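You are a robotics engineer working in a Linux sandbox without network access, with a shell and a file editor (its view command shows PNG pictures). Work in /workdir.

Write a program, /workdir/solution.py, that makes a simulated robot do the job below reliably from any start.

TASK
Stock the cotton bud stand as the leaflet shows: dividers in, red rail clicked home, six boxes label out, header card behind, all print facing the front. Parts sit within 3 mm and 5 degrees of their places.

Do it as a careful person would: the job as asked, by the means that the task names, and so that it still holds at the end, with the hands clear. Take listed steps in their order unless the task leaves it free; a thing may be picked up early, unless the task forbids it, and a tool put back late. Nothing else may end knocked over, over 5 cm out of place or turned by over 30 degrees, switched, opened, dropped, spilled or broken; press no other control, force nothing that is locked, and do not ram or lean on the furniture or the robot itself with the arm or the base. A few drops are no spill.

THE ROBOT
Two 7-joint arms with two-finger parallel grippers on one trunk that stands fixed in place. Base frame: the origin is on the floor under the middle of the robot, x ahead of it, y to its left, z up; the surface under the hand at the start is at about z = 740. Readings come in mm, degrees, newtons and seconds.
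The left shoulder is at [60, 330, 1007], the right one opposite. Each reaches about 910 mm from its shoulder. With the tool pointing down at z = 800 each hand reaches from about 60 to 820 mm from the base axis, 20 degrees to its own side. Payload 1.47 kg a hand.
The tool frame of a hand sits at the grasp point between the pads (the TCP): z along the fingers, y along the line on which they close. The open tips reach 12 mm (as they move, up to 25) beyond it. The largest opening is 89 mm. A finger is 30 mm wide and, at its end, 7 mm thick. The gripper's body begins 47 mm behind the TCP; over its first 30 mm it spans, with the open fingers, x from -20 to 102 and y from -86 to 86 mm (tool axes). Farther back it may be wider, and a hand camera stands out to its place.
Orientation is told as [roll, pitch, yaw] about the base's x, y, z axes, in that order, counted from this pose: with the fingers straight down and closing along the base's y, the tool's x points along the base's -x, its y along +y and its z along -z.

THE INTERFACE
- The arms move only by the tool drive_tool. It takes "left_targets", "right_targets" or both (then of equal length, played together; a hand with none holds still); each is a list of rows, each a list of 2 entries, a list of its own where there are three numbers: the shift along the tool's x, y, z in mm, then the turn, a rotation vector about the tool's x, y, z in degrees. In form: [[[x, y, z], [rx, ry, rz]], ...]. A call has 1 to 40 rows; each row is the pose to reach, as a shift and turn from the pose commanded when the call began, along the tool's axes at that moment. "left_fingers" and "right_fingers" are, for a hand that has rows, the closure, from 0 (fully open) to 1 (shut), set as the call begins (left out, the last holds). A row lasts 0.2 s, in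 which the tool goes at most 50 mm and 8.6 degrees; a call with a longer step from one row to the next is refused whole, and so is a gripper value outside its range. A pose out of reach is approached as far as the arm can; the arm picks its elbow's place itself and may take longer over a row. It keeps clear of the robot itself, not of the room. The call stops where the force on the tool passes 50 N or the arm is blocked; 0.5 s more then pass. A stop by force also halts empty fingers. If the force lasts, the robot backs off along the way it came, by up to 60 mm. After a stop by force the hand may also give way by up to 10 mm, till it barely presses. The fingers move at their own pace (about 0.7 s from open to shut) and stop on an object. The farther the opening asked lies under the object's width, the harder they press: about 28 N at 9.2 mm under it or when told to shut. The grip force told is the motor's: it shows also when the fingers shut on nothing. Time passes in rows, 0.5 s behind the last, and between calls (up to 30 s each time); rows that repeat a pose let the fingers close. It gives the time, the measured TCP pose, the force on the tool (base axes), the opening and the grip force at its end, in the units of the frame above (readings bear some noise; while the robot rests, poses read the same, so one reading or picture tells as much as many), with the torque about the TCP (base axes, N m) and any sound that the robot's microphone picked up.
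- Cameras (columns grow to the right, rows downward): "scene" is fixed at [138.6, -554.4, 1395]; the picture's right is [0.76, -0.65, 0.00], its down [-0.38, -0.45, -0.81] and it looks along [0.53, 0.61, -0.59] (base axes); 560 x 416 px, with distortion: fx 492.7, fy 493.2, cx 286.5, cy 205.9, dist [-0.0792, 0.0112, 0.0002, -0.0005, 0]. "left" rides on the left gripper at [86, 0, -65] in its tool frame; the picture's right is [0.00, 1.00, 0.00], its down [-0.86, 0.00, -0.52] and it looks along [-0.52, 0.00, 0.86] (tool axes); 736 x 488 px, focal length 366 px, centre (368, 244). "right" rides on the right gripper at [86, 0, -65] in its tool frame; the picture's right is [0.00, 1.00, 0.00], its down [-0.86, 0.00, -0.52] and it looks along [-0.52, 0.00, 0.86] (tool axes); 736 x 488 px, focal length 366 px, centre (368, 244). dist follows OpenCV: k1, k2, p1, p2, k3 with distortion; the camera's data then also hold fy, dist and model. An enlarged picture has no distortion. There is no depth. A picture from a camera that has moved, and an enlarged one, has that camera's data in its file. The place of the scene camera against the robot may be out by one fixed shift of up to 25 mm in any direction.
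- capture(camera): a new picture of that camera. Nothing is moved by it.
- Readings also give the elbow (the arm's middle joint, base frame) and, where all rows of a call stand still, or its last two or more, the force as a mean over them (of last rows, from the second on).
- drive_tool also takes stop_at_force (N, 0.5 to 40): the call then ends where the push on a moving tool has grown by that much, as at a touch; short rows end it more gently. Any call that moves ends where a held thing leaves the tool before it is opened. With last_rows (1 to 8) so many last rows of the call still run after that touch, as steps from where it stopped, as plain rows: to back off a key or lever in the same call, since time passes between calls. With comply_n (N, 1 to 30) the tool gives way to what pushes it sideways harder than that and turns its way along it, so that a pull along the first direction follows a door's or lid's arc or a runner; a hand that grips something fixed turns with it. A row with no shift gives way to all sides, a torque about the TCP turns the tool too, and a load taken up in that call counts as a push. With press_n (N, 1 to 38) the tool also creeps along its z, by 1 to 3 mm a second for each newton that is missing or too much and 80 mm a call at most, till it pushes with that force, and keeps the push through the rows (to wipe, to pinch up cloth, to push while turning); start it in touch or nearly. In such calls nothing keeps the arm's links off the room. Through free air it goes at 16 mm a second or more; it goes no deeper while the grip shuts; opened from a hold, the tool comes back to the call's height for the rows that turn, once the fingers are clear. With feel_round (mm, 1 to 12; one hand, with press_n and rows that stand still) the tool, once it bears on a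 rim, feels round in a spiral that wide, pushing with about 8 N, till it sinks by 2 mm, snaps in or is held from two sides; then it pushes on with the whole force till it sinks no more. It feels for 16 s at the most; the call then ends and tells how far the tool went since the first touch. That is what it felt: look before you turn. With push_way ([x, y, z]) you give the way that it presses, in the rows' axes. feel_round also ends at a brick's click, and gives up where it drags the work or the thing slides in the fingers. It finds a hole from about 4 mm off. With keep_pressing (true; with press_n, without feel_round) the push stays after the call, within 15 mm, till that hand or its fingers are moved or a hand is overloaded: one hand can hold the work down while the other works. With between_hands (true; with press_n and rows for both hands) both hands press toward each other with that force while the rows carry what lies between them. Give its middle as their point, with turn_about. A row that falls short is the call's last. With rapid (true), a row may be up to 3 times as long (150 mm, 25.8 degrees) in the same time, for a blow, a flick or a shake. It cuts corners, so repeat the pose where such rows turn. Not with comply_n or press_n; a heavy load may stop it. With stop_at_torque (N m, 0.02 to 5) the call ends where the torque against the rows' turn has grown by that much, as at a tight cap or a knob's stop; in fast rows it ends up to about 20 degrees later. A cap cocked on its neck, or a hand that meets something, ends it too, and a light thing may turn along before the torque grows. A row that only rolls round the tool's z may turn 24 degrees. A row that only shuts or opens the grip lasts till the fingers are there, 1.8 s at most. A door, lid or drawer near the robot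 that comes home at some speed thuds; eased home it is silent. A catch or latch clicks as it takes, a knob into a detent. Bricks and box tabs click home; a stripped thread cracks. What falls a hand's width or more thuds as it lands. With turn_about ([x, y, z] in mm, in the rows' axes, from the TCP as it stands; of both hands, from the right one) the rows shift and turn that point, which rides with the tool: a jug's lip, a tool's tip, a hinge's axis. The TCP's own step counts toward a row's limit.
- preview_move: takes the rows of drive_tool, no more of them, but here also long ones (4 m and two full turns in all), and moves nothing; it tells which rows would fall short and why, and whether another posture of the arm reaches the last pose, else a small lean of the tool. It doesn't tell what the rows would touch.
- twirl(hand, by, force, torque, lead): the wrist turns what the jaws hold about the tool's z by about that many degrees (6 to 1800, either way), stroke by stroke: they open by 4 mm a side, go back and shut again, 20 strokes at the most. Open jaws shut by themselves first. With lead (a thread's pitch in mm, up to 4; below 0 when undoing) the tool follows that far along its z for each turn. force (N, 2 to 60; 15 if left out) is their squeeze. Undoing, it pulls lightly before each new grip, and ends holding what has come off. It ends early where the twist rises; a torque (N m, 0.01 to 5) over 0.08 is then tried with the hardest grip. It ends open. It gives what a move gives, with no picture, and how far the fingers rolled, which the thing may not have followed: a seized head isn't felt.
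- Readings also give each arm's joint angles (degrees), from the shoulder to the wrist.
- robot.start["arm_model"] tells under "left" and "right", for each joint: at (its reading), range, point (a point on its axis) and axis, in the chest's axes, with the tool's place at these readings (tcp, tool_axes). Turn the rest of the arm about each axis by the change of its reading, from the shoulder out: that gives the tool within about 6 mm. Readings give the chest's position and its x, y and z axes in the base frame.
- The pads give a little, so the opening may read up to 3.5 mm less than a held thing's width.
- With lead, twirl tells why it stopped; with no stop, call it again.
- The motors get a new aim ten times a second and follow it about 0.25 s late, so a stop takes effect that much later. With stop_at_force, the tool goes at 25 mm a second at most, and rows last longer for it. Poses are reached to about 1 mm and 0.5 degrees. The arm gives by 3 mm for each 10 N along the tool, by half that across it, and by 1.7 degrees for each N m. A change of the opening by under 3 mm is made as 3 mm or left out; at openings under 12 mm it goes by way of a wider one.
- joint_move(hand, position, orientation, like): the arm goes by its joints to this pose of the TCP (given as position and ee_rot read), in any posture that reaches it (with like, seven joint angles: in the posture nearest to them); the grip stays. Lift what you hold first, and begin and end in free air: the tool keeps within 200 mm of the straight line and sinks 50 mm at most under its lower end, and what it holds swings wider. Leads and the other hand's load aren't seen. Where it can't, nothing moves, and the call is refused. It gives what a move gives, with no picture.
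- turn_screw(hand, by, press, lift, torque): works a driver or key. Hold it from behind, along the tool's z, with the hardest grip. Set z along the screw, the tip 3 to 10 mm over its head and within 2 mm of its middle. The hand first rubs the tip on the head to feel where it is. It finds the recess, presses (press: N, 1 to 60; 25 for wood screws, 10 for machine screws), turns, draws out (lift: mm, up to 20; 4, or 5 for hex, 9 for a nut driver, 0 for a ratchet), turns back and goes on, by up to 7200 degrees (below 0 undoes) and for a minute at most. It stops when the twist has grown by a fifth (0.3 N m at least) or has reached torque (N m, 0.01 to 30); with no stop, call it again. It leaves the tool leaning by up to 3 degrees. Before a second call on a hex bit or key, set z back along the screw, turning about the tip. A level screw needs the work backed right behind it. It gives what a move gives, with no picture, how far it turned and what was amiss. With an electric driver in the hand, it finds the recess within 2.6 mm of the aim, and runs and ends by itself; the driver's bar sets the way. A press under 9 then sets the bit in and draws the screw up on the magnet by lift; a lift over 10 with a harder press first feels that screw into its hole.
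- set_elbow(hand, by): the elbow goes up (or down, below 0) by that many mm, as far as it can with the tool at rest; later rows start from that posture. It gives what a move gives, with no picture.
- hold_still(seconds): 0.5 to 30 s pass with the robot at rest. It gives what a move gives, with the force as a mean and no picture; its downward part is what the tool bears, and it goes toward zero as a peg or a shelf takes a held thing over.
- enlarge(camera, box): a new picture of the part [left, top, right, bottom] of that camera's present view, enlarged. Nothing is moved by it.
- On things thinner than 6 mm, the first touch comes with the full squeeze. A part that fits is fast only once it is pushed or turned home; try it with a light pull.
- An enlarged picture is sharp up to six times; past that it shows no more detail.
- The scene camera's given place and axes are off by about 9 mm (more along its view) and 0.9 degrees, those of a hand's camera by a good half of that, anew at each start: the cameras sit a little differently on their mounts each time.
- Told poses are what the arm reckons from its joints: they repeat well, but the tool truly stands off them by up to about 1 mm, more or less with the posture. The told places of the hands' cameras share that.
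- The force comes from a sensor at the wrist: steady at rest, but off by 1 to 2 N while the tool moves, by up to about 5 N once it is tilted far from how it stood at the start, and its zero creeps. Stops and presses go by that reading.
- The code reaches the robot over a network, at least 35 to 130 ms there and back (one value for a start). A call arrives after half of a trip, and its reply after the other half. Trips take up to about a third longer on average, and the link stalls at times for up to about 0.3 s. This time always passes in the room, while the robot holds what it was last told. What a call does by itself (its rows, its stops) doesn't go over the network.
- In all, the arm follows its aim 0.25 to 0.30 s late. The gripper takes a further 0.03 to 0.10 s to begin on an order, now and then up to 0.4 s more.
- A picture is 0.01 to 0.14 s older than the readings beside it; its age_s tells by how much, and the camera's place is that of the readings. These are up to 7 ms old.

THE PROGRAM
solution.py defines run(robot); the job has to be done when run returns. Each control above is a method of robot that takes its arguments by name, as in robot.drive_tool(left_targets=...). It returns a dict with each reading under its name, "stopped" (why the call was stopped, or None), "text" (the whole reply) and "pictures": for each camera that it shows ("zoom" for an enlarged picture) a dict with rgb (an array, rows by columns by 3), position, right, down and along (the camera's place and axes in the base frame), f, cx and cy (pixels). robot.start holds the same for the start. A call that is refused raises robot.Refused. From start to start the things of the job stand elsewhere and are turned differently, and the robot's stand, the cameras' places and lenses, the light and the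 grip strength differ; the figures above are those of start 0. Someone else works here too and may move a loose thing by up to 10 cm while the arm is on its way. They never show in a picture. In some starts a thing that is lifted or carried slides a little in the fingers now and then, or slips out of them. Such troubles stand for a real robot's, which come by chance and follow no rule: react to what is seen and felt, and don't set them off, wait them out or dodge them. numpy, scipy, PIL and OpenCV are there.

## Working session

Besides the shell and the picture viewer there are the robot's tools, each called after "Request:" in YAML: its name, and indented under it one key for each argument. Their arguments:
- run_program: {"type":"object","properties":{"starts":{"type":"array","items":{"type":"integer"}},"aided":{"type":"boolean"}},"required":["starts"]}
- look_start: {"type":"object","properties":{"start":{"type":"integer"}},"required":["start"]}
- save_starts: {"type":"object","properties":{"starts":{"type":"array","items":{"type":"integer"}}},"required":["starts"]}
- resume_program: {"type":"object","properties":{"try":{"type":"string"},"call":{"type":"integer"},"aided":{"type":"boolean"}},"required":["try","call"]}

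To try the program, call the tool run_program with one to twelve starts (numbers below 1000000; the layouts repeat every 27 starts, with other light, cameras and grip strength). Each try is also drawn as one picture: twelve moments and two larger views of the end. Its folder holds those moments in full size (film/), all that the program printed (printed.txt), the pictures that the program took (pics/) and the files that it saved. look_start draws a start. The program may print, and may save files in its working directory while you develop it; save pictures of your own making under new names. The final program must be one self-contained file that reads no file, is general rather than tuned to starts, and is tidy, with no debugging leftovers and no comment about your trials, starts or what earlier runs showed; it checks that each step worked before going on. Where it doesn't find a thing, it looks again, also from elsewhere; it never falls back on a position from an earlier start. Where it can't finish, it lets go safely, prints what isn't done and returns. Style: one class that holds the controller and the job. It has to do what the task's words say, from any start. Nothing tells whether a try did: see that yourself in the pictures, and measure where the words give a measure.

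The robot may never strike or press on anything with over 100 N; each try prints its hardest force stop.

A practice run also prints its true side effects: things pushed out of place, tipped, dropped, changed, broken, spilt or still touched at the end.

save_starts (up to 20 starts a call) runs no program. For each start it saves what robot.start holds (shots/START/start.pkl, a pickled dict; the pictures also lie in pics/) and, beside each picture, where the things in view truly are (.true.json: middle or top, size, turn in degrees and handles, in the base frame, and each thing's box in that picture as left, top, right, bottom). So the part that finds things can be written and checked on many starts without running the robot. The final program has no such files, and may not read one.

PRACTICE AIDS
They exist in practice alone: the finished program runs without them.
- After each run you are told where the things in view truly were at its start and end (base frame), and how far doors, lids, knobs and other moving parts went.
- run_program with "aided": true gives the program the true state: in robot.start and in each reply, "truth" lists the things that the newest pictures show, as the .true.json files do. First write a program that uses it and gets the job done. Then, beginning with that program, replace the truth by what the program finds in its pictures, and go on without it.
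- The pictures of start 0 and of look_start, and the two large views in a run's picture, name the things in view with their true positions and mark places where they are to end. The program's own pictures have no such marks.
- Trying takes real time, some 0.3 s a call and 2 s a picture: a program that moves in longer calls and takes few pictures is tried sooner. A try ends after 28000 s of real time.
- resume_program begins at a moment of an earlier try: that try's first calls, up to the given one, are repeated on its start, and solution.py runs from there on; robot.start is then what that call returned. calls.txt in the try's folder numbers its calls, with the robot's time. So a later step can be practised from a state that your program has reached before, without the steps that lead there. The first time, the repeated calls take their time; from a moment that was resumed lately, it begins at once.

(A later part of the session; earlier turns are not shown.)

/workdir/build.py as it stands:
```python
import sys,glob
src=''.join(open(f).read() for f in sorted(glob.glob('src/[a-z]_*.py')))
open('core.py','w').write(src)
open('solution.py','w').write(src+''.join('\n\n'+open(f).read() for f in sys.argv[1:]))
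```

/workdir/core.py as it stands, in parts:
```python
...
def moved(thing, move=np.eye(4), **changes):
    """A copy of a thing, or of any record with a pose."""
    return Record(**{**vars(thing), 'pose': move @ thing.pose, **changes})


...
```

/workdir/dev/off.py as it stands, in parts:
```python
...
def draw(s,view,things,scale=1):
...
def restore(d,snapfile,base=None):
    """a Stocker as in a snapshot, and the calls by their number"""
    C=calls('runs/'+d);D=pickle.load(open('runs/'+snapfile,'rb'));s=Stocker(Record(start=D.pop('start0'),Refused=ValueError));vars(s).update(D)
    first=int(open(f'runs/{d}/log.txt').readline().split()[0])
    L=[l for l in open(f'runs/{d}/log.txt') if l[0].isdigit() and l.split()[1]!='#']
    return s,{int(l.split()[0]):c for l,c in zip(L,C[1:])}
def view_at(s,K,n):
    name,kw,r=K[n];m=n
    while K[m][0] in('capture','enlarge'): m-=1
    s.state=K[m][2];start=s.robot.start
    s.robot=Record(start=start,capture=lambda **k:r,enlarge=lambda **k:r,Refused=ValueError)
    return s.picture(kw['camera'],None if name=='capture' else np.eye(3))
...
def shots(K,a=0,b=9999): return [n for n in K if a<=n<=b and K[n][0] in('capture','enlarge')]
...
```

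```bash
cd /workdir && cat src/g_mending.py
```

```text
    # ---- Finding what was moved or fell ----

    def lay(self, part, pose):
        """Notes where a part was let go or found, away from its rest."""
        standing = part.kind == 'box' and pose[2, 2] > 0.998 and abs(pose[2, 3] - TABLE) < 3
        vars(part).update(vars(self.thing(part.kind, pose, part.name)))
        if not standing:
            vars(part).update(astray=True, pivot=part.model.middle, slack=FREE)

    def back_off(self):
        """Lets things come to rest, and raises a hand that is down among them."""
        self.settle(1.5)
        for hand in HANDS:
            self.aimed[hand] = self.tool(hand)
            mover, around = self.traveller(hand).bulk, self.obstacles(hand)
            if self.tool(hand)[2, 3] < TABLE + 230:
                for way in (60 * Z, -40 * self.tool(hand)[:3, 2]):
                    tools = between(self.tool(hand), shift(*way) @ self.tool(hand), 10, 5)
                    if clearance(mover, tools, around) > min(clearance(mover, [self.tool(hand)], around) - 1.5, 3):
                        self.play(hand, tools, touch=8)
                        break

    def circle(self, target, round_):
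        """Views of a place from all sides that the nearer free hand gets to."""
        hand = 'left' if target[1] > self.things['stand'].pose[1, 3] - 60 else 'right'
        hand = OTHER[hand] if self.holds(hand) else hand
        self.watch(OTHER[hand])
        self.fingers(hand, FULL_OPENING)
        views = []
        for bearing, out in ((-110, 200), (-50, 210), (10, 230), (65, 210), (125, 170), (0, 20)):
            eye = target + carry(turn(Z, -SIDE[hand] * (bearing + 25 * round_)), (-out, 0, 350 - out / 3))
            with suppress(RuntimeError):
                views.append(self.look(hand, target, eye + 70 * (round_ % 2) * Z, 180))
        if len(views) < 3:
            raise RuntimeError(f'the {hand} camera has too few places to look from')
        return views

    def review(self, views):
        """Follows the things that have moved a little; gives those that no longer show where they were."""
        missed = []
        for thing in self.things.values():
            if thing.lost or thing.kind == 'leaflet' or self.held and self.held.part is thing:
                continue
            seen = moved(thing)
            self.fit([seen], views)
            if seen.count > 200:
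                if seen.score < 0.65:
                    seen, = self.refine([thing], views, 20, 9)
                if seen.score > 0.6:
                    thing.pose = seen.pose
                else:
                    missed.append(thing)
        return missed

    def fits_in(self, group):
        """Whether things, as found, stay out of all the others; the stand has slots and so is let be."""
        names = [thing.name for thing in group]
        others = [other for other in self.things.values() if not other.lost and other.name not in names]
        return all(distance(centre(thing), solids_of(others)) > 0 and clearance(thing.model, [thing.pose], joined(
            [(other.model, other.pose) for other in others if other.kind != 'stand'])) > -4 for thing in group)

    def find_slid(self, thing, views):
        """Looks for a thing, with its rest, standing nearby on the table; tells whether it is there."""
        base = levelled(thing.pose)
        x, y = base[:2, 3]
        if thing.kind == 'box':
            group, yaws = [self.thing('box', name=thing.name)], np.arange(0, 360, 10)
        else:
            group = [moved(each, inv(base)) for each in self.group(thing)]
            yaws = np.degrees(np.arctan2(base[1, 0], base[0, 0])) + np.arange(-30, 31, 3)
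        for copies in self.search(group, views, ((x - 150, x + 150), (y - 150, y + 150)), yaws):
            self.note('slid?', *copies)
            if (min(copy.score for copy in copies) > 0.68 and self.fits_in(copies)
                    and self.right_way_round(copies[0], views)[2, 2] > 0):
                for copy in self.seat(copies, views):
                    vars(self.things[copy.name]).update(vars(copy), lost=False, sought=0)
                return True
        return False

    @staticmethod
    def segments(view):
        """The straight edges in a view, each as the pixels of its ends."""
        red, green, _ = cv2.split(view.image)
        detector = cv2.createLineSegmentDetector(cv2.LSD_REFINE_STD, 0.8, 0.8, 1.2)
        found = [detector.detect(np.clip(channel, 0, 255).astype(np.uint8))[0]
                 for channel in (190 * np.sqrt(view.image.mean(2)), 128 + 80 * (red - green))]
        ends = np.vstack([each for each in found if each is not None]).reshape(-1, 2, 2) + 0.125
        return ends[np.linalg.norm(ends[:, 1] - ends[:, 0], axis=1) > 16]

    @staticmethod
    def crossings(views, segments):
        """The stretches of line over the table that a segment of one view and one of another would share."""
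        eyes = [view.camera[:3, 3] for view in views]
        rays = [np.dstack([(ends - view.centre) / view.f, np.ones((len(ends), 2))]) @ view.camera[:3, :3].T
                for view, ends in zip(views, segments)]
        planes, found = [unit(np.cross(ray[:, 0], ray[:, 1])) for ray in rays], []
        for i, j in combinations(range(len(views)), 2):
            a, b = np.nonzero(np.abs(planes[i] @ planes[j].T) < 0.94)
            along, ends = unit(np.cross(planes[i][a], planes[j][b]))[:, None], []
            for own, other, ray, plane in ((i, j, rays[i][a], planes[j][b]), (j, i, rays[j][b], planes[i][a])):
                depth = (plane @ (eyes[other] - eyes[own]))[:, None] / ((ray * plane[:, None]).sum(2) + 1e-9)
                ends.append(eyes[own] + ray * depth[..., None])
            spans = np.sort(((ends - ends[0][:, :1]) * along).sum(3), axis=2)
            shared = np.column_stack([spans[..., 0].max(0), spans[..., 1].min(0)])
            lines = ends[0][:, :1] + shared[..., None] * along
            found.append(lines[(np.diff(shared)[:, 0] > np.maximum(14, 0.3 * np.ptp(spans, axis=(0, 2))))
                               & (np.abs(lines - (600, 0, TABLE + 116)) < (420, 750, 115)).all((1, 2))])
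        return np.vstack(found)

    def strokes(self, views):
        """The straight edges in space that three views or more agree on and no known thing explains."""
        segments = [self.segments(view) for view in views]
        lines = self.crossings(views, segments)
        nearest, agreement = np.zeros((2, len(lines), len(views)))
        for (k, ends), first in product(enumerate(segments), range(0, len(lines), 1000)):
            some, along = slice(first, first + 1000), ends[:, 1] - ends[:, 0]
            pixels = np.float32(self.project(views[k], lines[some])[0].transpose(1, 0, 2))
            u, v = (pixels @ np.float32(axis.T) - np.float32((ends[:, 0] * axis).sum(1))
                    for axis in (unit(along), unit(along[:, ::-1] * (-1, 1))))
            overlap = np.minimum(u.max(0), np.linalg.norm(along, axis=1)) - np.maximum(u.min(0), 0)
            match = np.clip(2 * overlap / (np.abs(u[0] - u[1]) + 1), 0, 1) / (1 + (v ** 2).sum(0) ** 2 / 9)
            nearest[some, k], agreement[some, k] = match.argmax(1), match.max(1)
        worth = (agreement.sum(1) - 2) * np.linalg.norm(lines[:, 1] - lines[:, 0], axis=1) ** 0.25
        solids, used, chosen = self.screens([]), set(), []
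        for i in np.argsort(-worth)[:(agreement.sum(1) > 2.6).sum()]:
            own = {(k, nearest[i, k]) for k in np.nonzero(agreement[i] > 0.45)[0]} - used
            if len(own) > 2:
                used |= own
                if np.median(distance(np.linspace(*lines[i], 7), solids)) > 2.2:
                    chosen.append(i)
        return lines[chosen]

    @staticmethod
    def angles(lines):
        """For each two lines at an angle: a frame where they pass, and their angle, gap and extents from there."""
        frames, measures = [], []
        for (p, p_end), (q, q_end) in product(lines, lines):
            a, b = unit(p_end - p), unit(q_end - q)
            if abs(a @ b) < 0.87:
                normal = unit(np.cross(a, b))
                s, t, apart = np.linalg.solve(np.column_stack([a, -b, normal]), q - p)
                frames.append(frame(a, np.cross(normal, a), normal, p + s * a + apart / 2 * normal))
                measures.append((np.degrees(np.arccos(a @ b)), apart, s, t, (p_end - p) @ a - s, (q_end - q) @ b - t))
        return np.reshape(frames, (-1, 4, 4)), np.reshape(measures, (-1, 6))

    def guesses(self, model, lines):
        """The poses in which two edges of a shape cover two of these lines, those first that cover more."""
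        frames, measures = self.angles(np.vstack([model.lines, model.lines[:, ::-1]]))
        poses = [frames[:0]]
        for seen, measure in zip(*self.angles(lines[:110])):
            spare = measures - measure
            poses.append(seen @ inv(frames[(np.abs(spare[:, :2]) < (4, 2.5)).all(1) & (spare[:, 2:] > -7).all(1)]))
        poses = np.concatenate(poses)
        poses = poses[(poses[:, 2, :3] @ model.corners.T).min(1) + poses[:, 2, 3] > TABLE - 4]
        if not len(poses):
            return poses
        rounded = np.c_[poses[:, :3] @ (*model.middle, 1) / 4, poses[:, :3, :2].reshape(-1, 6) * 12].round()
        poses = poses[np.unique(rounded, axis=0, return_index=True)[1]]
        seen, own = (np.vstack([np.linspace(a, b, int(np.linalg.norm(b - a) / step) + 2) for a, b in each])
                     for each, step in ((lines, 5), (model.lines, 12)))
        misses = KDTree(seen).query([carry(pose, own) for pose in poses], distance_upper_bound=4)[0]
        return poses[np.argsort(-np.clip(4.5 - misses, 0, 2).sum(1))]

    def find_fallen(self, thing, views):
        """Looks for a thing that may lie or lean anyhow; tells whether it is there."""
        model, solids, rated, found = thing.model, self.screens([]), [], []
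        core = model.middle + 0.85 * (model.rims[::3] - model.middle)
        free = (pose for pose in self.guesses(model, self.strokes(views))
                if distance(carry(pose, core), solids).min() > -8)
        for pose in islice(free, 250):
            guess = moved(thing, pose=pose, pivot=model.middle, slack=FREE)
            rated.append((self.scan([guess], views, shift(*centre(guess)), np.zeros((1, 2)), [0], 0, solids), guess))
        for _, guess in sorted(rated, key=lambda each: -each[0][0][0]):
            if len(found) < 12 and all(max(gap(guess.pose, other.pose)) > 6 for other in found):
                self.fit([guess], views, (6, 4, 3))
                guess.pose = self.right_way_round(guess, views, 0.1)
                self.fit([guess], views, (4, 3, 2, 2))
                found.append(guess)
        for guess in sorted(found, key=lambda guess: -guess.score * guess.count / (guess.count + 100)):
            self.note('fallen?', guess)
            if guess.score > 0.64 and guess.count > 150 and self.fits_in([guess]):
                self.lay(thing, guess.pose)
                return True
        return False

    def locate(self, thing, views):
        """Finds a lost thing in the views: in its place after all, slid along the table, or fallen."""
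        for slot in self.slots:
            if slot.part is thing and self.admit(slot, views):
                return True
        standing = thing.kind == 'box' or not thing.astray
        found = standing and self.find_slid(thing, views) or thing.kind != 'stand' and self.find_fallen(thing, views)
        for slot in self.slots:
            if found and slot.part is thing:
                slot.part = None
        return found

    def sort_out(self, thing, views):
        """Finds a lost thing and what it may have knocked about; tells whether the thing itself is found."""
        doubtful = [other for other in self.review(views) if other.kind != 'stand']
        for other in doubtful:
            other.lost = True
        found = self.locate(thing, views)
        for other in doubtful:
            other.lost = False
        for other in self.review(views):
            other.lost = True
            self.locate(other, views)
            other.lost = False
        return found

    def find_again(self, thing):
        """Looks for a lost thing, each time from or at another place."""
        around = ((0, 0), (0, 0), (-170, 0), (-40, 190), (-40, -190))[thing.sought % 5]
        views = self.circle(np.r_[centre(thing)[:2] + around, TABLE + 40], thing.sought)
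        thing.sought += 1
        if not self.sort_out(thing, views):
            raise RuntimeError(f'the {thing.name} is not to be found')

    # ---- Changing the hold ----

    def meeting(self, grasp):
        """Where both hands can hold the held part, the other one with this grasp: each one's pose and posture."""
        giver, part = self.held.hand, self.held.part
        grips = {giver: self.held.grasp, OTHER[giver]: grasp}
        left, right = (grips[hand].tool for hand in HANDS)
        facing = Rotation.align_vectors([(0, -1, -0.8), (0, 1, -0.8), Y], [
            unit(left[:3, 2]), unit(right[:3, 2]), (left - right)[:3, 3] / 200 + 1e-3])[0].as_matrix()
        around = self.obstacles(giver, arm=False)
        for pitch, yaw, ahead in product((-30, 0, -60, 30, -85), (0, 25, -25), (480, 400, 560)):
            pose = (shift(ahead, 0, TABLE + 340) @ turn(Z, yaw) @ turn(Y, pitch) @ frame(*facing.T, 0 * X)
                    @ shift(*-(left + right)[:3, 3] / 2))
            tools = {hand: [pose @ grips[hand].tool @ shift(z=-back) for back in (0, 90)] for hand in HANDS}
            if clearance(part.model, [pose], around, 30) < 30:
                continue
            first = self.posture_for(giver, tools[giver], around)
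            if first is None:
                continue
            beside = joined([(around, np.eye(4)), (self.limb(giver, first, grips[giver].width), np.eye(4))])
            second = self.posture_for(OTHER[giver], tools[OTHER[giver]][::-1], beside)
            if second is not None:
                return (tools[giver][0], first), (tools[OTHER[giver]][1], second)
        return None

    def handovers(self, slot):
        """Grasps for the free hand beside the holding one; last come those that only leave the part's top free."""
        held, taker, ways = self.held, OTHER[self.held.hand], self.ways_into(slot)
        giver = joined([(gripper(held.grasp.width + 14), held.grasp.tool)])
        around = self.obstacles(taker, held.part.name, arm=False)
        options = [grasp for grasp in grasps(slot.kind, True)
                   if grasp.width == held.part.model.thickness and grasp.depth > 12]
        tools = np.array([grasp.tool for grasp in options])
        interim = tools[:, 2, 2] > 0.2
        costs = np.where(interim, 50, self.effort(taker, ways[0], tools)) + [grasp.cost for grasp in options]
        for i in np.argsort(costs)[:np.isfinite(costs).sum()]:
            entry = between(tools[i] @ shift(z=-90), tools[i], 15, 5)
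            if (clearance(gripper(options[i].width + 20), entry, giver, 18) >= 18
                    and (interim[i] or self.way_for(taker, slot.kind, options[i], ways, around, 3))):
                yield options[i]

    def hand_over(self, slot):
        """Passes the held plate to the other hand."""
        giver, part, taker = self.held.hand, self.held.part, OTHER[self.held.hand]
        for grasp in islice(self.handovers(slot), 40):
            meeting = self.meeting(grasp)
            if meeting:
                break
        else:
            raise RuntimeError(f'the {part.name} cannot be handed over')
        self.note('hand over', to_step(self.held.grasp.tool), to_step(grasp.tool))
        self.go_home(taker)
        self.fingers(taker, grasp.width + 20)
        self.travel(giver, *meeting[0])
        self.travel(taker, *meeting[1])
        self.settle()
        self.regard([self.picture(giver), self.picture(taker)])
        held, tool = self.held, part.pose @ grasp.tool
        if gap(self.tool(taker), tool @ shift(z=-90))[1] > 30:
            raise RuntimeError(f'the {part.name} is held another way round')
        take = Record(tools=[tool @ shift(z=-90), tool], opening=grasp.width + 20, way=Record(lean=0))
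        self.move(taker, take.tools[0], pace=6, touch=6)
        self.pinch(taker, part, grasp, take)
        self.let_go(held, held.grasp.width + 14)
        self.go_home(giver)
```

```bash
cd /workdir && cat lg.sh res.sh dev/try1.py dev/rec.py dev/off.py; ls runs | tail -20; W=200 ./lg.sh 033_start2 | grep '#' | grep -n 'check' | tail -30
```

```text
#!/bin/bash
# lg.sh run from to : compact log
grep -v -E 'hold_still|capture|enlarge' runs/$1/log.txt | awk -v a=${2:-0} -v b=${3:-99999} '$1>=a && $1<=b' | sed -E 's/ q \[[^]]*\]//; s/drive_tool/dr/; s/joint_move/jm/; s/  +/ /g; s/\[ /[/g; s/the force on the tool changed.*/TOUCH/' | cut -c1-${W:-230}
#!/bin/bash
# res.sh run call [tail]: build with resume from snapshot
sed "s#^RESUME = None#RESUME = '/workdir/runs/$1/snap$2.pkl'#" ${3:-dev/try1.py} > /tmp/tail.py; python build.py dev/rec.py /tmp/tail.py
RESUME = None
import os, builtins
cv2.setNumThreads(1)
try:
    import threadpoolctl; threadpoolctl.threadpool_limits(1)
except Exception: pass
class Dev(Stocker):
    def note(s, *a): s.robot.say('#', *map(desc, a))
    def advance(s):
        snap(s, s.robot)
        try: return super().advance()
        except Exception: s.note(traceback.format_exc(-3)); raise
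def begin(robot, cls):
    r = Rec(robot)
    if RESUME:
        d = pickle.load(open(RESUME, 'rb')); r.start = d.pop('start0'); r.n = int(RESUME.split('snap')[1][:-4])
        s = cls(r); vars(s).update(d); s.state = robot.start
        s.settle(); s.aimed = {h: s.tool(h) for h in HANDS}
    else: s = cls(r)
    return s
def run(robot):
    s = begin(robot, Dev)
    try: s.work()
    finally: print('cpu', round(time.process_time()), 'calls', s.robot.n)
import pickle, time, traceback
np.set_printoptions(precision=2, suppress=True, linewidth=200)
class Rec:
    """records every call and reply for offline replay"""
    def __init__(s, robot):
        s.robot = robot; s.Refused = robot.Refused; s.start = robot.start; s.n = 0; s.truth = robot.start.get('truth')
        s.f = open('calls.pkl', 'wb'); pickle.dump(robot.start, s.f); s.log = open('log.txt', 'w')
    def __getattr__(s, name):
        def call(**kw):
            s.n += 1
            try:
                r = getattr(s.robot, name)(**kw)
            except s.Refused as e:
                pickle.dump((name, kw, str(e)), s.f); s.f.flush(); s.say('REFUSED', name, e); raise
            pickle.dump((name, kw, r), s.f); s.f.flush()
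            if r.get('truth'): s.truth = r['truth']
            h = kw.get('hand') or kw.get('camera') or ('left' if 'left_targets' in kw else 'right' if 'right_targets' in kw else None)
            if name in ('capture', 'enlarge') or not h: s.say(' ', name, h or '')
            else:
                extra = [l for l in r['text'].split('\n') if 'heard' in l.lower() or 'click' in l.lower() or 'thud' in l.lower() or 'short' in l.lower()]
                s.say(' ', name, h, 't', r['time_s'], r[h + '_position'], r[h + '_ee_rot'], 'q', [round(a) for a in r[h + '_joint angles']], 'F', r[h + '_wrist_force'], 'w', r[h + '_grip_width'], r[h + '_grip_force'], (r['stopped'] or '')[:70], extra or '')
            return r
        return call
    def say(s, *a):
        print(s.n, *a, file=s.log, flush=True)
def desc(t):
    if isinstance(t, Record) and hasattr(t, 'pose'):
        p = t.pose; e = Rotation.from_matrix(p[:3, :3]).as_euler('xyz', degrees=True)
        return f'[{t.name} {p[:3,3].round(1)} {e.round(1)} s={t.score:.2f} n={t.count}]'
    return round(t, 2) if isinstance(t, float) else t
def snap(s, r, **more):
    pickle.dump(dict({k: v for k, v in vars(s).items() if k not in ('robot', 'note', 'state', 'dropping', 'draw_stand')}, start0=r.start, **more), open(f'snap{r.n}.pkl', 'wb'))
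import sys,time,pickle;sys.path.insert(0,'.')
from core import *
np.set_printoptions(precision=2,suppress=True,linewidth=200)
def calls(d):
    f=open(d+'/calls.pkl','rb');out=[]
    while True:
        try: out.append(pickle.load(f))
        except EOFError: return out
def alltruth(C):
    T={}
    for c in [C[0]]+[c[2] for c in C[1:]]:
        for t in (c.get('truth') if isinstance(c,dict) else None) or []: T[t['name'],tuple(t['centre'])]=t
    return list(T.values())
def load(d):
    C=calls(d);s=Stocker(Record(start=C[0],Refused=ValueError));V,s.white,_=pickle.load(open(d+'/views.pkl','rb'))
    V=[Record(**dict(v,image=(v['image']/s.white[v['hand']]).astype('f4'))) for v in V]
    return s,V,alltruth(C)
def desc(t):
    p=t.pose;e=Rotation.from_matrix(p[:3,:3]).as_euler('xyz',degrees=True)
    return f'{t.name} {p[:3,3].round(1)} {e.round(1)} s={t.score:.2f} n={t.count}'
def draw(s,view,things,scale=1):
    im=np.clip(view.image*s.white[view.hand],0,255).astype('u1')[:,:,::-1].copy();im=cv2.resize(im,None,fx=scale,fy=scale,interpolation=cv2.INTER_CUBIC)
    sol=np.vstack([solids_of(things),view.hands])
    for t in things:
        seen=s.sight(t,view,sol);k=s.framed(view,seen.pixels)
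        if not k.any(): continue
        seen=Record(**{a:b[k] for a,b in vars(seen).items()});o,w=s.match(view,seen,2)
        for p,g in zip(seen.pixels,(np.abs(o)<1)&(w>.02)): cv2.circle(im,tuple(((p+.5)*scale-.5).round().astype(int).tolist()),1 if scale>1 else 0,(0,255,0) if g else (0,0,255),-1)
    return im
def restore(d,snapfile,base=None):
    """a Stocker as in a snapshot, and the calls by their number"""
    C=calls('runs/'+d);D=pickle.load(open('runs/'+snapfile,'rb'));s=Stocker(Record(start=D.pop('start0'),Refused=ValueError));vars(s).update(D)
    first=int(open(f'runs/{d}/log.txt').readline().split()[0])
    L=[l for l in open(f'runs/{d}/log.txt') if l[0].isdigit() and l.split()[1]!='#']
    return s,{int(l.split()[0]):c for l,c in zip(L,C[1:])}
def view_at(s,K,n):
    name,kw,r=K[n];m=n
    while K[m][0] in('capture','enlarge'): m-=1
    s.state=K[m][2];start=s.robot.start
    s.robot=Record(start=start,capture=lambda **k:r,enlarge=lambda **k:r,Refused=ValueError)
    return s.picture(kw['camera'],None if name=='capture' else np.eye(3))
def fresh(d):
    C=calls('runs/'+d);s=Stocker(Record(start=C[0],Refused=ValueError))
    L=[l for l in open(f'runs/{d}/log.txt') if l[0].isdigit() and l.split()[1]!='#']
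    return s,{int(l.split()[0]):c for l,c in zip(L,C[1:])}
def shots(K,a=0,b=9999): return [n for n in K if a<=n<=b and K[n][0] in('capture','enlarge')]
import glob
def drops(): return sorted(glob.glob('runs/*/drop*.pkl'),key=lambda f:(f.split('/')[1],int(f.split('drop')[1][:-4])))
def drop(f):
    D=pickle.load(open(f.replace('drop','snap'),'rb'));s=Stocker(Record(start=D.pop('start0'),Refused=ValueError));vars(s).update(D)
    V,name,T=pickle.load(open(f,'rb'))
    for v in V: v.image=v.image.astype('f4')
    for t in s.things.values(): t.model=SHAPES[t.kind];t.sought=0
    for sl in s.slots:
        if sl.part: sl.part.model=SHAPES[sl.part.kind]
    s.restock()
    return s,V,s.things[name],T
def rgb(s,v): return np.clip(v.image*s.white[v.hand],0,255).astype('u1')[:,:,::-1].copy()
031_start10
031_start19
031_start21
031_start4
031_start7
031_start9
032_start11
032_start12
032_start13
032_start15
032_start18
032_start22
032_start33
032_start48
033_start1
033_start16
033_start2
033_start3
033_start4
033_start8
148:614 # check [rail [604.4 87.2 745.8] [1.2 0.1 -89.4] s=0.59 n=590] [0.29 0.4 0.02 1.23 0.08 0.01] 0.0
150:618 # check [rail [603.9 88.2 745.8] [-0.1 0.1 -89.3] s=0.51 n=238] [-0.15 0.03 0.03 0.06 0.05 -0.03] 0.0
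151:618 # check [box 3 [699.4 89.2 806.1] [-0. 0.2 -89.2] s=0.80 n=274] [0.04 0.23 0.68 0.14 0.14 0.05] 2.66
152:618 # check [box 2 [698.4 204.2 806. ] [0. 0.1 -89.3] s=0.83 n=257] [0.14 0.66 0.44 0.18 0.05 -0.07] 2.0
153:618 # check [box 5 [701.2 -25.8 806.2] [0.2 0.1 -89.5] s=0.84 n=406] [-0.09 0.5 0.9 0.36 0.08 -0.22] 3.51
154:618 # check [box 4 [631.3 88.7 758.2] [1.7 0.4 -88.7] s=0.84 n=489] [-0.3 0.75 0.56 1.92 0.36 0.56] 4.0
155:618 # check [box 6 [629.6 204.3 758.5] [0.1 0.1 -88.9] s=0.95 n=504] [-0.8 0.57 0.71 0.27 0.01 0.34] 3.75
156:618 # check [box 1 [632.7 -26.3 757.7] [1. 0.3 -89. ] s=0.92 n=504] [-0.41 0.7 0.21 1.18 0.2 0.3 ] 4.0
157:618 # check [card [745.3 90.2 775. ] [-1.8 0.2 -89.2] s=0.88 n=60] [-0.33 -0.26 -0.26 -1.6 0.12 0.11] 0.0
158:641 # check [rail [603.7 87.6 745.6] [0.1 0. -89.4] s=0.55 n=603] [-0.04 0.23 -0.6 0.3 0.08 -0.01] 0.0
172:666 # check [rail [603.7 87.3 745.9] [-0.1 0.1 -89.3] s=0.58 n=650] [0.11 0.14 -0.48 0.16 0.2 0.08] 0.0
174:671 # check [rail [603.5 87.8 746.3] [-0.1 0.1 -89.4] s=0.51 n=238] [-0.12 0.04 0.08 0.11 0.05 -0.03] 0.0
175:671 # check [box 3 [699. 88.8 806.5] [-0.1 0.2 -89.3] s=0.81 n=274] [0.01 0.07 0.66 0.06 0.15 0. ] 2.66
176:671 # check [box 2 [698.3 203.7 806.2] [0. 0.1 -89.4] s=0.83 n=257] [0.23 0.78 0.31 0.21 0.06 -0.05] 2.0
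177:671 # check [box 5 [700.7 -26.2 806.7] [0.2 0.1 -89.5] s=0.83 n=406] [-0.11 0.49 0.87 0.4 0.07 -0.21] 3.51
178:671 # check [box 4 [630.9 88.3 758.6] [1.7 0.4 -88.7] s=0.85 n=488] [-0.31 0.74 0.54 1.94 0.36 0.61] 4.0
179:671 # check [box 6 [629.3 203.9 758.8] [0.1 0.1 -89. ] s=0.96 n=504] [-0.77 0.54 0.64 0.25 0.04 0.34] 3.8
180:671 # check [box 1 [632.3 -26.6 758.2] [1. 0.2 -89. ] s=0.91 n=504] [-0.42 0.74 0.16 1.2 0.16 0.29] 4.0
181:671 # check [card [744.9 89.7 775.4] [-1.8 0.1 -89.2] s=0.88 n=60] [-0.31 -0.26 -0.27 -1.57 0.11 0.11] 0.0
182:696 # check [rail [603.7 87. 745.8] [0.4 0.4 -89.2] s=0.53 n=439] [0.28 0.09 -0.25 0.47 0.48 0.14] 0.04
184:722 # check [rail [604.4 87.7 745.5] [-0.1 0.2 -89.4] s=0.49 n=432] [-0.42 0.04 -0.68 0.04 0.22 0.07] 0.0
198:750 # check [rail [603.6 87.5 745. ] [0.1 0.1 -89.4] s=0.61 n=577] [-0.04 0.12 -1.45 0.27 0.29 0.06] 0.0
200:755 # check [rail [603.9 88.1 746. ] [-0.3 0. -89.3] s=0.65 n=238] [-0.15 0.03 0.06 -0.18 0.04 -0.02] 0.0
201:755 # check [box 3 [699.9 89. 806.2] [0.2 0.1 -89.1] s=0.82 n=256] [0.2 0.67 0.42 0.29 0.1 0.19] 2.56
202:755 # check [box 2 [699.1 203.9 806. ] [0.3 0. -89.3] s=0.90 n=256] [0.37 1.27 0.21 0.37 0.03 -0.02] 2.0
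203:755 # check [box 5 [701.4 -25.9 806.6] [0.5 0.1 -89.3] s=0.81 n=366] [-0.08 0.79 0.85 0.66 0.12 0.02] 2.9
204:755 # check [box 4 [629.3 87.9 758.3] [0.2 -0.1 -89.3] s=0.92 n=372] [0.4 -1.31 0.34 0.28 -0.1 0.06] 4.0
205:755 # check [box 6 [630. 203.9 758.3] [0.2 -0.1 -88.9] s=0.97 n=387] [-0.43 0.84 0.42 0.31 -0.12 0.41] 4.0
206:755 # check [box 1 [631.3 -26.9 758.3] [0.2 0. -89.2] s=0.93 n=390] [0.08 -0.67 0.42 0.31 0.01 0.15] 4.0
207:755 # check [card [745.3 89.9 775.6] [-1.8 0.1 -89.2] s=0.89 n=58] [-0.21 -0.29 -0.11 -1.7 0.11 0.11] 0.0
```

```bash
cd /workdir && export OMP_NUM_THREADS=1 OPENBLAS_NUM_THREADS=1 && python build.py >/dev/null && ls runs/033_start2/snap* | tail -12 && cat > t.py <<'E'
from dev.off import *
import glob
d='033_start2'
sn=sorted(int(f.split('snap')[1][:-4]) for f in glob.glob(f'runs/{d}/snap*.pkl'))
print(sn)
n0=max(n for n in sn if n<618)
s,K=restore(d,f'{d}/snap{n0}.pkl')
ns=shots(K,n0,618)[-2:];print(ns)
ims=[]
for n in ns:
    v=view_at(s,K,n)
    sl=s.slots[2];r=moved(sl.part,pose=s.things['stand'].pose@sl.sits)
    ims.append(cv2.resize(draw(s,v,[r],2),(1104,732)))
cv2.imwrite('o.png',np.vstack(ims))
E
python t.py
```

```text
runs/033_start2/snap445.pkl
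runs/033_start2/snap46.pkl
runs/033_start2/snap516.pkl
runs/033_start2/snap545.pkl
runs/033_start2/snap585.pkl
runs/033_start2/snap592.pkl
runs/033_start2/snap618.pkl
runs/033_start2/snap642.pkl
runs/033_start2/snap671.pkl
runs/033_start2/snap697.pkl
runs/033_start2/snap723.pkl
runs/033_start2/snap80.pkl
[0, 46, 80, 133, 171, 214, 262, 288, 305, 352, 400, 409, 445, 516, 545, 585, 592, 618, 642, 671, 697, 723]
[617, 618]Traceback (most recent call last):
  File "/workdir/t.py", line 12, in <module>
    sl=s.slots[2];r=moved(sl.part,pose=s.things['stand'].pose@sl.sits)
                                       ~~~~~~~~~~~~~~~~~~~~~~^~~~~~~~
ValueError: matmul: Input operand 1 does not have enough dimensions (has 0, gufunc core with signature (n?,k),(k,m?)->(n?,m?) requires 1)
```

```bash
cd /workdir && export OMP_NUM_THREADS=1 OPENBLAS_NUM_THREADS=1 && sed -i "s/@sl.sits/@sl.place/; s/n<618/n<600/" t.py && python t.py; W=200 ./lg.sh 033_start2 585 620 | head -60
```

```text
[0, 46, 80, 133, 171, 214, 262, 288, 305, 352, 400, 409, 445, 516, 545, 585, 592, 618, 642, 671, 697, 723]
[617, 618]
585 # stand 14 [stand [674. 88.3 739.8] [-0.1 0.1 -89.3] s=0.80 n=2697] [-0.11 -0.01 -0.92 -0. 0.05 -0.05]
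585 # check [card [745.2 89.2 775.8] [-1.7 -0.2 -89.4] s=0.76 n=118] [-0.37 -0.24 0.19 -1.59 -0.31 -0.04] 0.0
586 dr left t 1075.6 [744.0, 129.1, 1027.9] [0.2, 40.0, 91.2] F [-0.2, 0.9, 0.4] w 17.9 0.0 
587 jm left t 1078.5 [661.9, 247.2, 1077.4] [31.5, -10.2, -157.2] F [-0.8, 0.9, 1.0] w 17.9 0.0 
588 jm left t 1081.3 [518.0, 339.5, 1074.6] [-20.0, -22.7, -33.4] F [0.0, 0.4, 0.8] w 17.9 0.1 
589 dr left t 1083.6 [517.9, 339.1, 1074.1] [-19.9, -22.8, -33.4] F [-0.3, 0.6, 1.0] w 88.8 0.2 
592 # stand 14 [stand [674.2 88.1 739.6] [-0.1 0.1 -89.3] s=0.84 n=3100] [-0.33 0.3 -0.86 0.06 0.06 -0.08]
592 # check [rail [604.1 87.4 745.7] [-0.1 0.1 -89.3] s=0.51 n=238] [-0.07 0.04 0.01 0.01 0.06 -0.02] 0.0
592 # check [box 3 [699.6 88.3 806.1] [-0.1 0.1 -89.3] s=0.80 n=274] [0.15 0.25 0.67 0.07 0.09 -0.01] 2.66
592 # check [box 2 [698.7 203.4 806. ] [0.1 0.1 -89.4] s=0.82 n=257] [0.13 0.77 0.42 0.21 -0. -0.1 ] 2.0
592 # check [box 5 [701.2 -26.6 806.3] [0.2 0.1 -89.6] s=0.84 n=406] [-0.05 0.5 0.97 0.33 0.02 -0.26] 3.51
592 # check [box 4 [631.4 88. 758.3] [1.8 0.5 -88.7] s=0.85 n=489] [-0.33 0.7 0.66 1.9 0.43 0.6 ] 4.0
592 # check [box 6 [629.8 203.6 758.4] [0.1 0.1 -89. ] s=0.96 n=504] [-0.89 0.53 0.68 0.21 0.01 0.34] 3.75
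592 # check [box 1 [632.7 -27. 757.9] [1. 0.3 -89. ] s=0.91 n=504] [-0.38 0.64 0.37 1.15 0.25 0.3 ] 4.0
592 # check [card [745.4 89.4 775.4] [-1.7 0.2 -89.2] s=0.88 n=60] [-0.39 -0.26 0.01 -1.59 0.1 0.09] 0.0
593 dr left t 1087.9 [517.9, 339.1, 1074.1] [-19.9, -22.8, -33.4] F [-0.3, 0.6, 1.0] w 88.8 0.0 
594 jm left t 1090.5 [586.9, 213.6, 1039.2] [11.1, -6.6, -157.0] F [0.3, 0.6, 0.4] w 88.8 0.0 
595 jm left t 1093.2 [610.7, 34.8, 997.9] [-3.0, -1.8, 85.0] F [0.0, 0.6, 0.6] w 88.8 0.0 
598 jm left t 1095.8 [518.7, 17.1, 1012.9] [-3.4, -13.3, 41.3] F [0.4, 0.0, 1.1] w 88.8 0.0 
601 jm left t 1099.2 [494.7, 124.9, 1007.3] [-7.8, -13.2, -0.2] F [0.0, 0.4, 1.0] w 88.8 0.0 
604 jm left t 1103.2 [530.9, 152.6, 1007.3] [-3.3, 10.2, 107.0] F [-0.1, 0.5, 0.6] w 88.8 0.0 
605 jm left t 1106.0 [563.1, 179.9, 1006.7] [9.7, -7.3, -146.4] F [0.0, 0.6, 0.8] w 88.8 0.0 
606 jm left t 1108.8 [591.7, 210.7, 1006.5] [-17.8, -6.6, -39.1] F [-0.2, 0.7, 0.8] w 88.8 0.1 
609 jm left t 1111.8 [654.5, 167.3, 1009.1] [-8.1, -2.4, -94.6] F [0.1, 0.7, 0.6] w 88.8 0.0 
612 jm left t 1114.8 [589.1, 66.5, 1030.9] [8.7, 18.8, -63.7] F [0.5, 0.4, 0.7] w 88.8 0.1 
614 # check [rail [604.4 87.2 745.8] [1.2 0.1 -89.4] s=0.59 n=590] [0.29 0.4 0.02 1.23 0.08 0.01] 0.0
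615 jm left t 1119.7 [517.2, 340.2, 1075.1] [-19.7, -22.8, -33.4] F [-0.1, 0.9, 1.0] w 88.8 0.1 
618 # stand 14 [stand [674. 89. 739.6] [-0.2 0. -89.3] s=0.85 n=3159] [0.5 0.58 -0.06 0.03 0.01 -0.04]
618 # check [rail [603.9 88.2 745.8] [-0.1 0.1 -89.3] s=0.51 n=238] [-0.15 0.03 0.03 0.06 0.05 -0.03] 0.0
618 # check [box 3 [699.4 89.2 806.1] [-0. 0.2 -89.2] s=0.80 n=274] [0.04 0.23 0.68 0.14 0.14 0.05] 2.66
618 # check [box 2 [698.4 204.2 806. ] [0. 0.1 -89.3] s=0.83 n=257] [0.14 0.66 0.44 0.18 0.05 -0.07] 2.0
618 # check [box 5 [701.2 -25.8 806.2] [0.2 0.1 -89.5] s=0.84 n=406] [-0.09 0.5 0.9 0.36 0.08 -0.22] 3.51
618 # check [box 4 [631.3 88.7 758.2] [1.7 0.4 -88.7] s=0.84 n=489] [-0.3 0.75 0.56 1.92 0.36 0.56] 4.0
618 # check [box 6 [629.6 204.3 758.5] [0.1 0.1 -88.9] s=0.95 n=504] [-0.8 0.57 0.71 0.27 0.01 0.34] 3.75
618 # check [box 1 [632.7 -26.3 757.7] [1. 0.3 -89. ] s=0.92 n=504] [-0.41 0.7 0.21 1.18 0.2 0.3 ] 4.0
618 # check [card [745.3 90.2 775. ] [-1.8 0.2 -89.2] s=0.88 n=60] [-0.33 -0.26 -0.26 -1.6 0.12 0.11] 0.0
619 dr left t 1124.3 [517.1, 339.9, 1074.6] [-19.7, -22.7, -33.5] F [-0.4, 0.8, 1.0] w 88.8 0.1 
620 jm left t 1127.5 [560.4, 181.9, 1076.0] [11.0, -5.2, 166.2] F [-0.3, 0.5, 0.9] w 88.8 0.1 
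```

View /workdir/o.png

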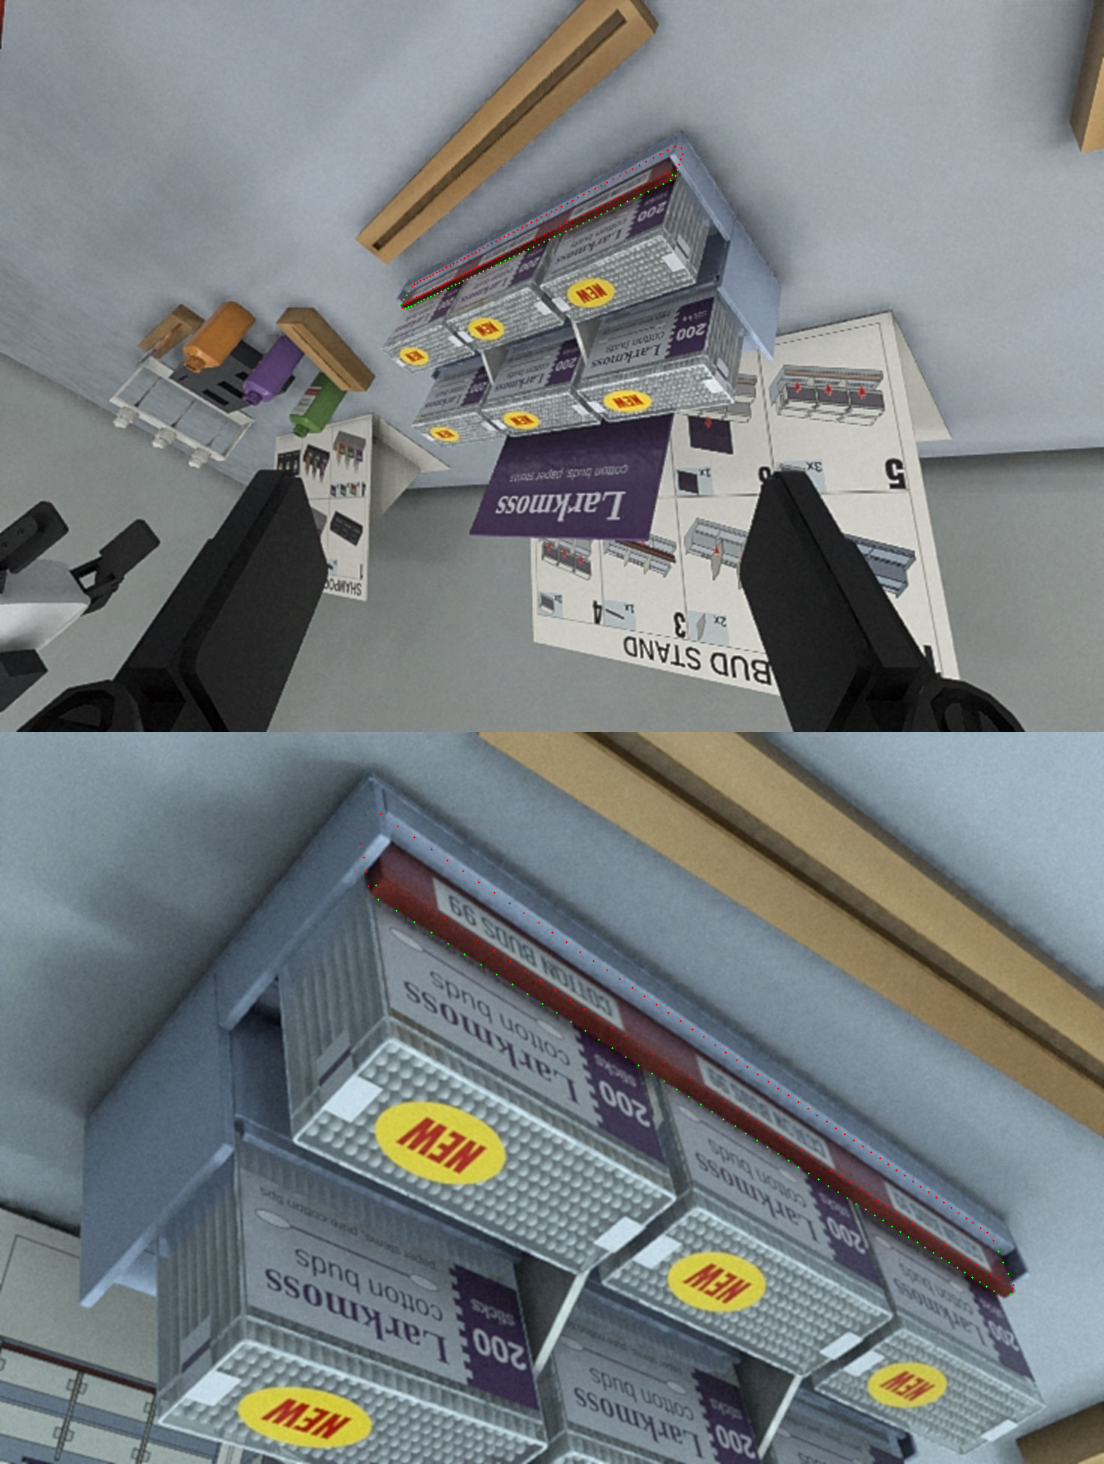

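```bash
cd /workdir && for k in rail 'right divider' 'left divider' card; do echo == $k; for d in runs/03[0-3]_*; do grep -m1 -h "# check \[$k" $d/log.txt | sed "s#^#$(basename $d) #" | cut -c1-170; done; done; echo; grep -h '# check \[box' runs/032*/log.txt | grep -o 's=0\.[0-9]*' | sort | uniq -c | head -12
```

```text
== rail
030_start3 182 # check [rail [561.4 -51.1 745.8] [ -3.4  -0.1 -89. ] s=0.69 n=135] [-0.25 -1.87 -0.1  -3.54 -0.05  0.07]
030_start5 173 # check [rail [584.2 140.3 745.8] [ -0.9  -0.2 -95.2] s=0.79 n=141] [ 0.12 -0.56  0.15 -0.89 -0.22 -0.02]
031_start10 177 # check [rail [599.4  52.7 745.4] [ -0.4  -0.  -99.9] s=0.89 n=152] [ 0.42 -0.11 -0.19 -0.54  0.01 -0.02]
031_start7 174 # check [rail [584.3 113.3 746.2] [ -0.4  -0.3 -88.3] s=0.90 n=131] [ 0.07 -0.1  -0.13 -0.42 -0.34  0.04]
032_start11 174 # check [rail [630.1  93.5 745.4] [ -0.   -0.3 -89.5] s=0.83 n=142] [-0.08 -0.03 -0.26 -0.16 -0.21  0.1 ]
032_start12 178 # check [rail [573.4 151.9 746.2] [ -0.2  -0.2 -95.6] s=0.87 n=136] [ 0.04 -0.06  0.19 -0.3  -0.23 -0.06]
032_start13 177 # check [rail [610.   17.3 746.4] [ -0.4   0.3 -89.7] s=0.86 n=128] [ 0.08 -0.07  0.24 -0.28  0.17  0.02]
032_start15 173 # check [rail [669.2   0.2 745.6] [ -0.1  -0.2 -94.1] s=0.85 n=127] [-0.03 -0.05 -0.12 -0.31 -0.2  -0.01]
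032_start22 185 # check [rail [618.8  92.2 746.2] [ -0.3   0.  -86.6] s=0.87 n=153] [-0.23 -0.08  0.36 -0.39 -0.03  0.11]
032_start33 166 # check [rail [585.6 115.5 745.6] [ -0.2  -0.4 -96.8] s=0.75 n=136] [ 0.17 -0.01 -0.38 -0.21 -0.37  0.03]
032_start48 185 # check [rail [635.8 -40.  745.7] [ -0.4   0.2 -88.5] s=0.74 n=131] [ 0.32 -0.05 -0.42 -0.51  0.14 -0.01]
033_start1 327 # check [rail [600.6  38.5 745.6] [ -0.5  -0.4 -83.8] s=0.81 n=162] [ 0.5  -0.08 -0.3  -0.54 -0.32  0.05] 0.0
033_start16 270 # check [rail [572.1  99.8 745.7] [ -1.4   0.  -90. ] s=0.92 n=161] [ 0.43 -0.51 -0.51 -1.57  0.07 -0.01] 0.0
033_start2 171 # check [rail [621.7  97.2 746.1] [ -0.2  -0.2 -95.6] s=0.78 n=139] [-0.03 -0.05  0.12 -0.24 -0.14 -0.01] 0.0
== right divider
030_start3 82 # check [right divider [ 632.5 -108.4  745.9] [ 0.1 -0.   1. ] s=0.93 n=158] [-0.03 -0.35 -0.2   0.2  -0.1   0.09]
030_start5 80 # check [right divider [647.4  78.1 745.9] [-0.3  0.1 -5.3] s=0.84 n=156] [-0.21 -0.24 -0.2  -0.35 -0.06 -0.16]
031_start10 82 # check [right divider [657.6 -14.8 746.3] [-0.  -0.  -9.9] s=0.94 n=155] [-0.41 -0.01  0.25 -0.03 -0.04  0.08]
031_start7 82 # check [right divider [655.2  58.8 746.4] [-0.3  0.1  1.7] s=0.90 n=160] [ 0.24  0.08  0.16 -0.21 -0.01 -0.07]
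032_start11 80 # check [right divider [698.6  36.4 746.5] [-0.2  0.   0.5] s=0.88 n=160] [-0.48  0.1   0.29 -0.09 -0.02 -0.06]
032_start12 83 # check [right divider [636.7  88.2 746.3] [ 0.   0.  -5.5] s=0.94 n=140] [-0.07 -0.16  0.18  0.07 -0.04  0.15]
032_start13 82 # check [right divider [678.6 -39.6 746.7] [-0.1 -0.   0.4] s=0.85 n=158] [-0.94 -0.09  0.82 -0.21 -0.18  0.02]
032_start15 81 # check [right divider [732.9 -61.9 746.6] [ 0.   0.1 -4.2] s=0.91 n=162] [ 0.07  0.05  0.25 -0.04  0.01 -0.01]
032_start22 81 # check [right divider [690.5  38.6 746.4] [-0.1 -0.   3.3] s=0.91 n=173] [-0.09  0.11  0.08 -0.08 -0.08 -0.03]
032_start33 76 # check [right divider [647.6  50.9 745.8] [-0.  -0.1 -7. ] s=0.87 n=155] [ 0.17 -0.06 -0.12  0.04 -0.13 -0.02]
032_start48 95 # check [right divider [707.  -95.5 746.8] [-0.4  0.   1.7] s=0.89 n=161] [ 0.3  -0.03  0.82 -0.27 -0.09  0.01]
033_start1 135 # check [right divider [675.6 -11.  746.3] [-0.2 -0.   6.2] s=0.94 n=156] [ 0.38  0.01  0.36 -0.22 -0.14 -0.02] 0.0
033_start16 82 # check [right divider [641.   42.5 746. ] [-0.2 -0.  -0. ] s=0.83 n=145] [-0.02 -0.03 -0.12 -0.14 -0.09 -0.01] 0.0
033_start2 80 # check [right divider [684.9  33.6 746.3] [-0.1  0.1 -5.8] s=0.84 n=164] [ 0.38  0.03  0.24 -0.15  0.07 -0.14] 0.0
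033_start3 82 # check [right divider [ 632.5 -108.   746.3] [-0.1  0.   0.8] s=0.88 n=160] [ 0.21  0.1   0.07 -0.07  0.03 -0.  ] 0.0
033_start4 81 # check [right divider [675.4 -25.1 746.2] [ 0.2 -0.  -3.1] s=0.81 n=156] [ 0.11 -0.03  0.04  0.35  0.05 -0.03] 0.0
033_start8 119 # check [right divider [715.4  40.5 746.1] [-0.1  0.   0.9] s=0.83 n=162] [-0.25 -0.14  0.02 -0.    0.05 -0.03] 0.0
== left divider
030_start3 144 # check [left divider [630.9   7.2 746.6] [0.  0.1 1.3] s=0.92 n=150] [-0.27 -0.19  0.45  0.01  0.14  0.27]
030_start5 135 # check [left divider [658.3 191.5 745.9] [-0.1 -0.  -5.1] s=0.84 n=150] [-0.41  0.36 -0.62 -0.23  0.12  0.14]
031_start10 135 # check [left divider [677.1  98.5 746. ] [-0.  -0.  -9.9] s=0.89 n=155] [ 0.26  0.12 -0.02 -0.14 -0.11 -0.08]
031_start7 136 # check [left divider [650.9 173.7 746.3] [0.2 0.2 1.9] s=0.95 n=147] [ 0.14 -0.07  0.2   0.1   0.05  0.16]
032_start11 135 # check [left divider [698.1 152.  746.7] [-0.2 -0.   0.5] s=0.92 n=165] [-0.23  0.01  0.49 -0.23  0.06 -0.05]
032_start12 139 # check [left divider [647.4 203.  746.3] [ 0.2  0.  -5.5] s=0.90 n=152] [-0.14 -0.05  0.21  0.22  0.05  0.08]
032_start13 136 # check [left divider [679.6  73.8 746.4] [0.1 0.1 0.2] s=0.93 n=143] [ 0.18 -0.04  0.38  0.06  0.17  0.07]
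032_start15 135 # check [left divider [742.4  52.  746.2] [ 0.2 -0.1 -4.1] s=0.92 n=151] [ 0.09 -0.02  0.2   0.29  0.01  0.1 ]
032_start22 134 # check [left divider [683.7 153.8 746.2] [-0.2 -0.   3.3] s=0.96 n=153] [ 0.    0.04  0.35 -0.16 -0.03 -0.11]
032_start33 129 # check [left divider [660.5 164.8 746.2] [ 0.2  0.  -6.9] s=0.91 n=158] [-0.33 -0.06  0.19  0.14 -0.    0.05]
032_start48 148 # check [left divider [703.6  19.2 746.6] [-0.1  0.   1.7] s=0.95 n=150] [ 0.37 -0.01  0.51 -0.04  0.03 -0.03]
033_start1 188 # check [left divider [662.3 103.2 745.9] [-0.   0.1  6.4] s=0.89 n=154] [-0.09 -0.1   0.07 -0.    0.24  0.27] 0.0
033_start16 136 # check [left divider [641.7 158.  746.1] [ 0.2 -0.1  0.2] s=0.86 n=155] [ 0.37 -0.03  0.32  0.28 -0.02  0.02] 0.0
033_start2 133 # check [left divider [695.9 148.2 746.5] [ 0.3  0.1 -5.4] s=0.89 n=164] [-0.22  0.05  0.37  0.16  0.15  0.15] 0.0
033_start3 136 # check [left divider [629.8   7.1 745.7] [-0.2 -0.1  1. ] s=0.95 n=164] [-0.8  -0.08 -0.11 -0.16 -0.12  0.13] 0.0
033_start8 168 # check [left divider [714.8 155.7 746.1] [0.1 0.  1.1] s=0.93 n=150] [ 0.46 -0.04  0.13  0.1   0.    0.06] 0.0
== card
030_start3 463 # check [card [703.3 -48.1 774.9] [  0.1  -0.2 -89. ] s=0.67 n=120] [-0.89 -1.44 -0.97 -0.09 -0.23 -0.03]
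030_start5 417 # check [card [739.  129.6 776.3] [  2.7   0.1 -95.1] s=0.77 n=126] [-3.38 12.62  0.71  2.57 -0.01  0.05]
032_start11 396 # check [card [763.4  97.4 776.1] [ -0.   -0.2 -86.4] s=0.77 n=116] [-0.53  0.04 -0.18 -0.05 -0.25  0.05]
032_start12 399 # check [card [714.1 139.2 776.6] [ -0.1  -0.1 -95.6] s=0.84 n=126] [-0.36  0.    0.13 -0.09 -0.23 -0.02]
032_start13 431 # check [card [748.8  18.3 774.8] [  1.2   0.3 -88.2] s=0.85 n=116] [-0.41  0.22 -1.2   0.89  0.24 -0.07]
032_start15 440 # check [card [773.3  -0.2 776.9] [ -1.7  -0.  -81.1] s=0.79 n=100] [ 0.52 -0.42  0.36 -1.95 -0.2  -0.08]
032_start22 410 # check [card [761.8 100.4 776.9] [ -1.    0.  -86.8] s=0.64 n=116] [ 0.48  1.68  0.07 -1.   -0.05 -0.09]
032_start48 431 # check [card [772.7 -35.  776.6] [  1.8  -0.  -86.3] s=0.70 n=76] [ 0.15  0.38  0.44  1.74 -0.    0.07]
033_start1 537 # check [card [741.9  53.8 776.4] [  1.5  -0.1 -83.9] s=0.80 n=119] [ 0.33  0.35  0.09  1.49 -0.12 -0.04] 0.0
033_start16 575 # check [card [716.  100.8 776. ] [ -0.6  -0.1 -89.9] s=0.73 n=120] [-0.4   1.84  0.3  -0.67 -0.14 -0.03] 0.0
033_start2 585 # check [card [745.2  89.2 775.8] [ -1.7  -0.2 -89.4] s=0.76 n=118] [-0.37 -0.24  0.19 -1.59 -0.31 -0.04] 0.0

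      1 s=0.76
      1 s=0.83
      3 s=0.84
      4 s=0.85
      5 s=0.86
      6 s=0.87
      4 s=0.88
      2 s=0.89
      6 s=0.90
      1 s=0.91
      2 s=0.92
      4 s=0.93
```

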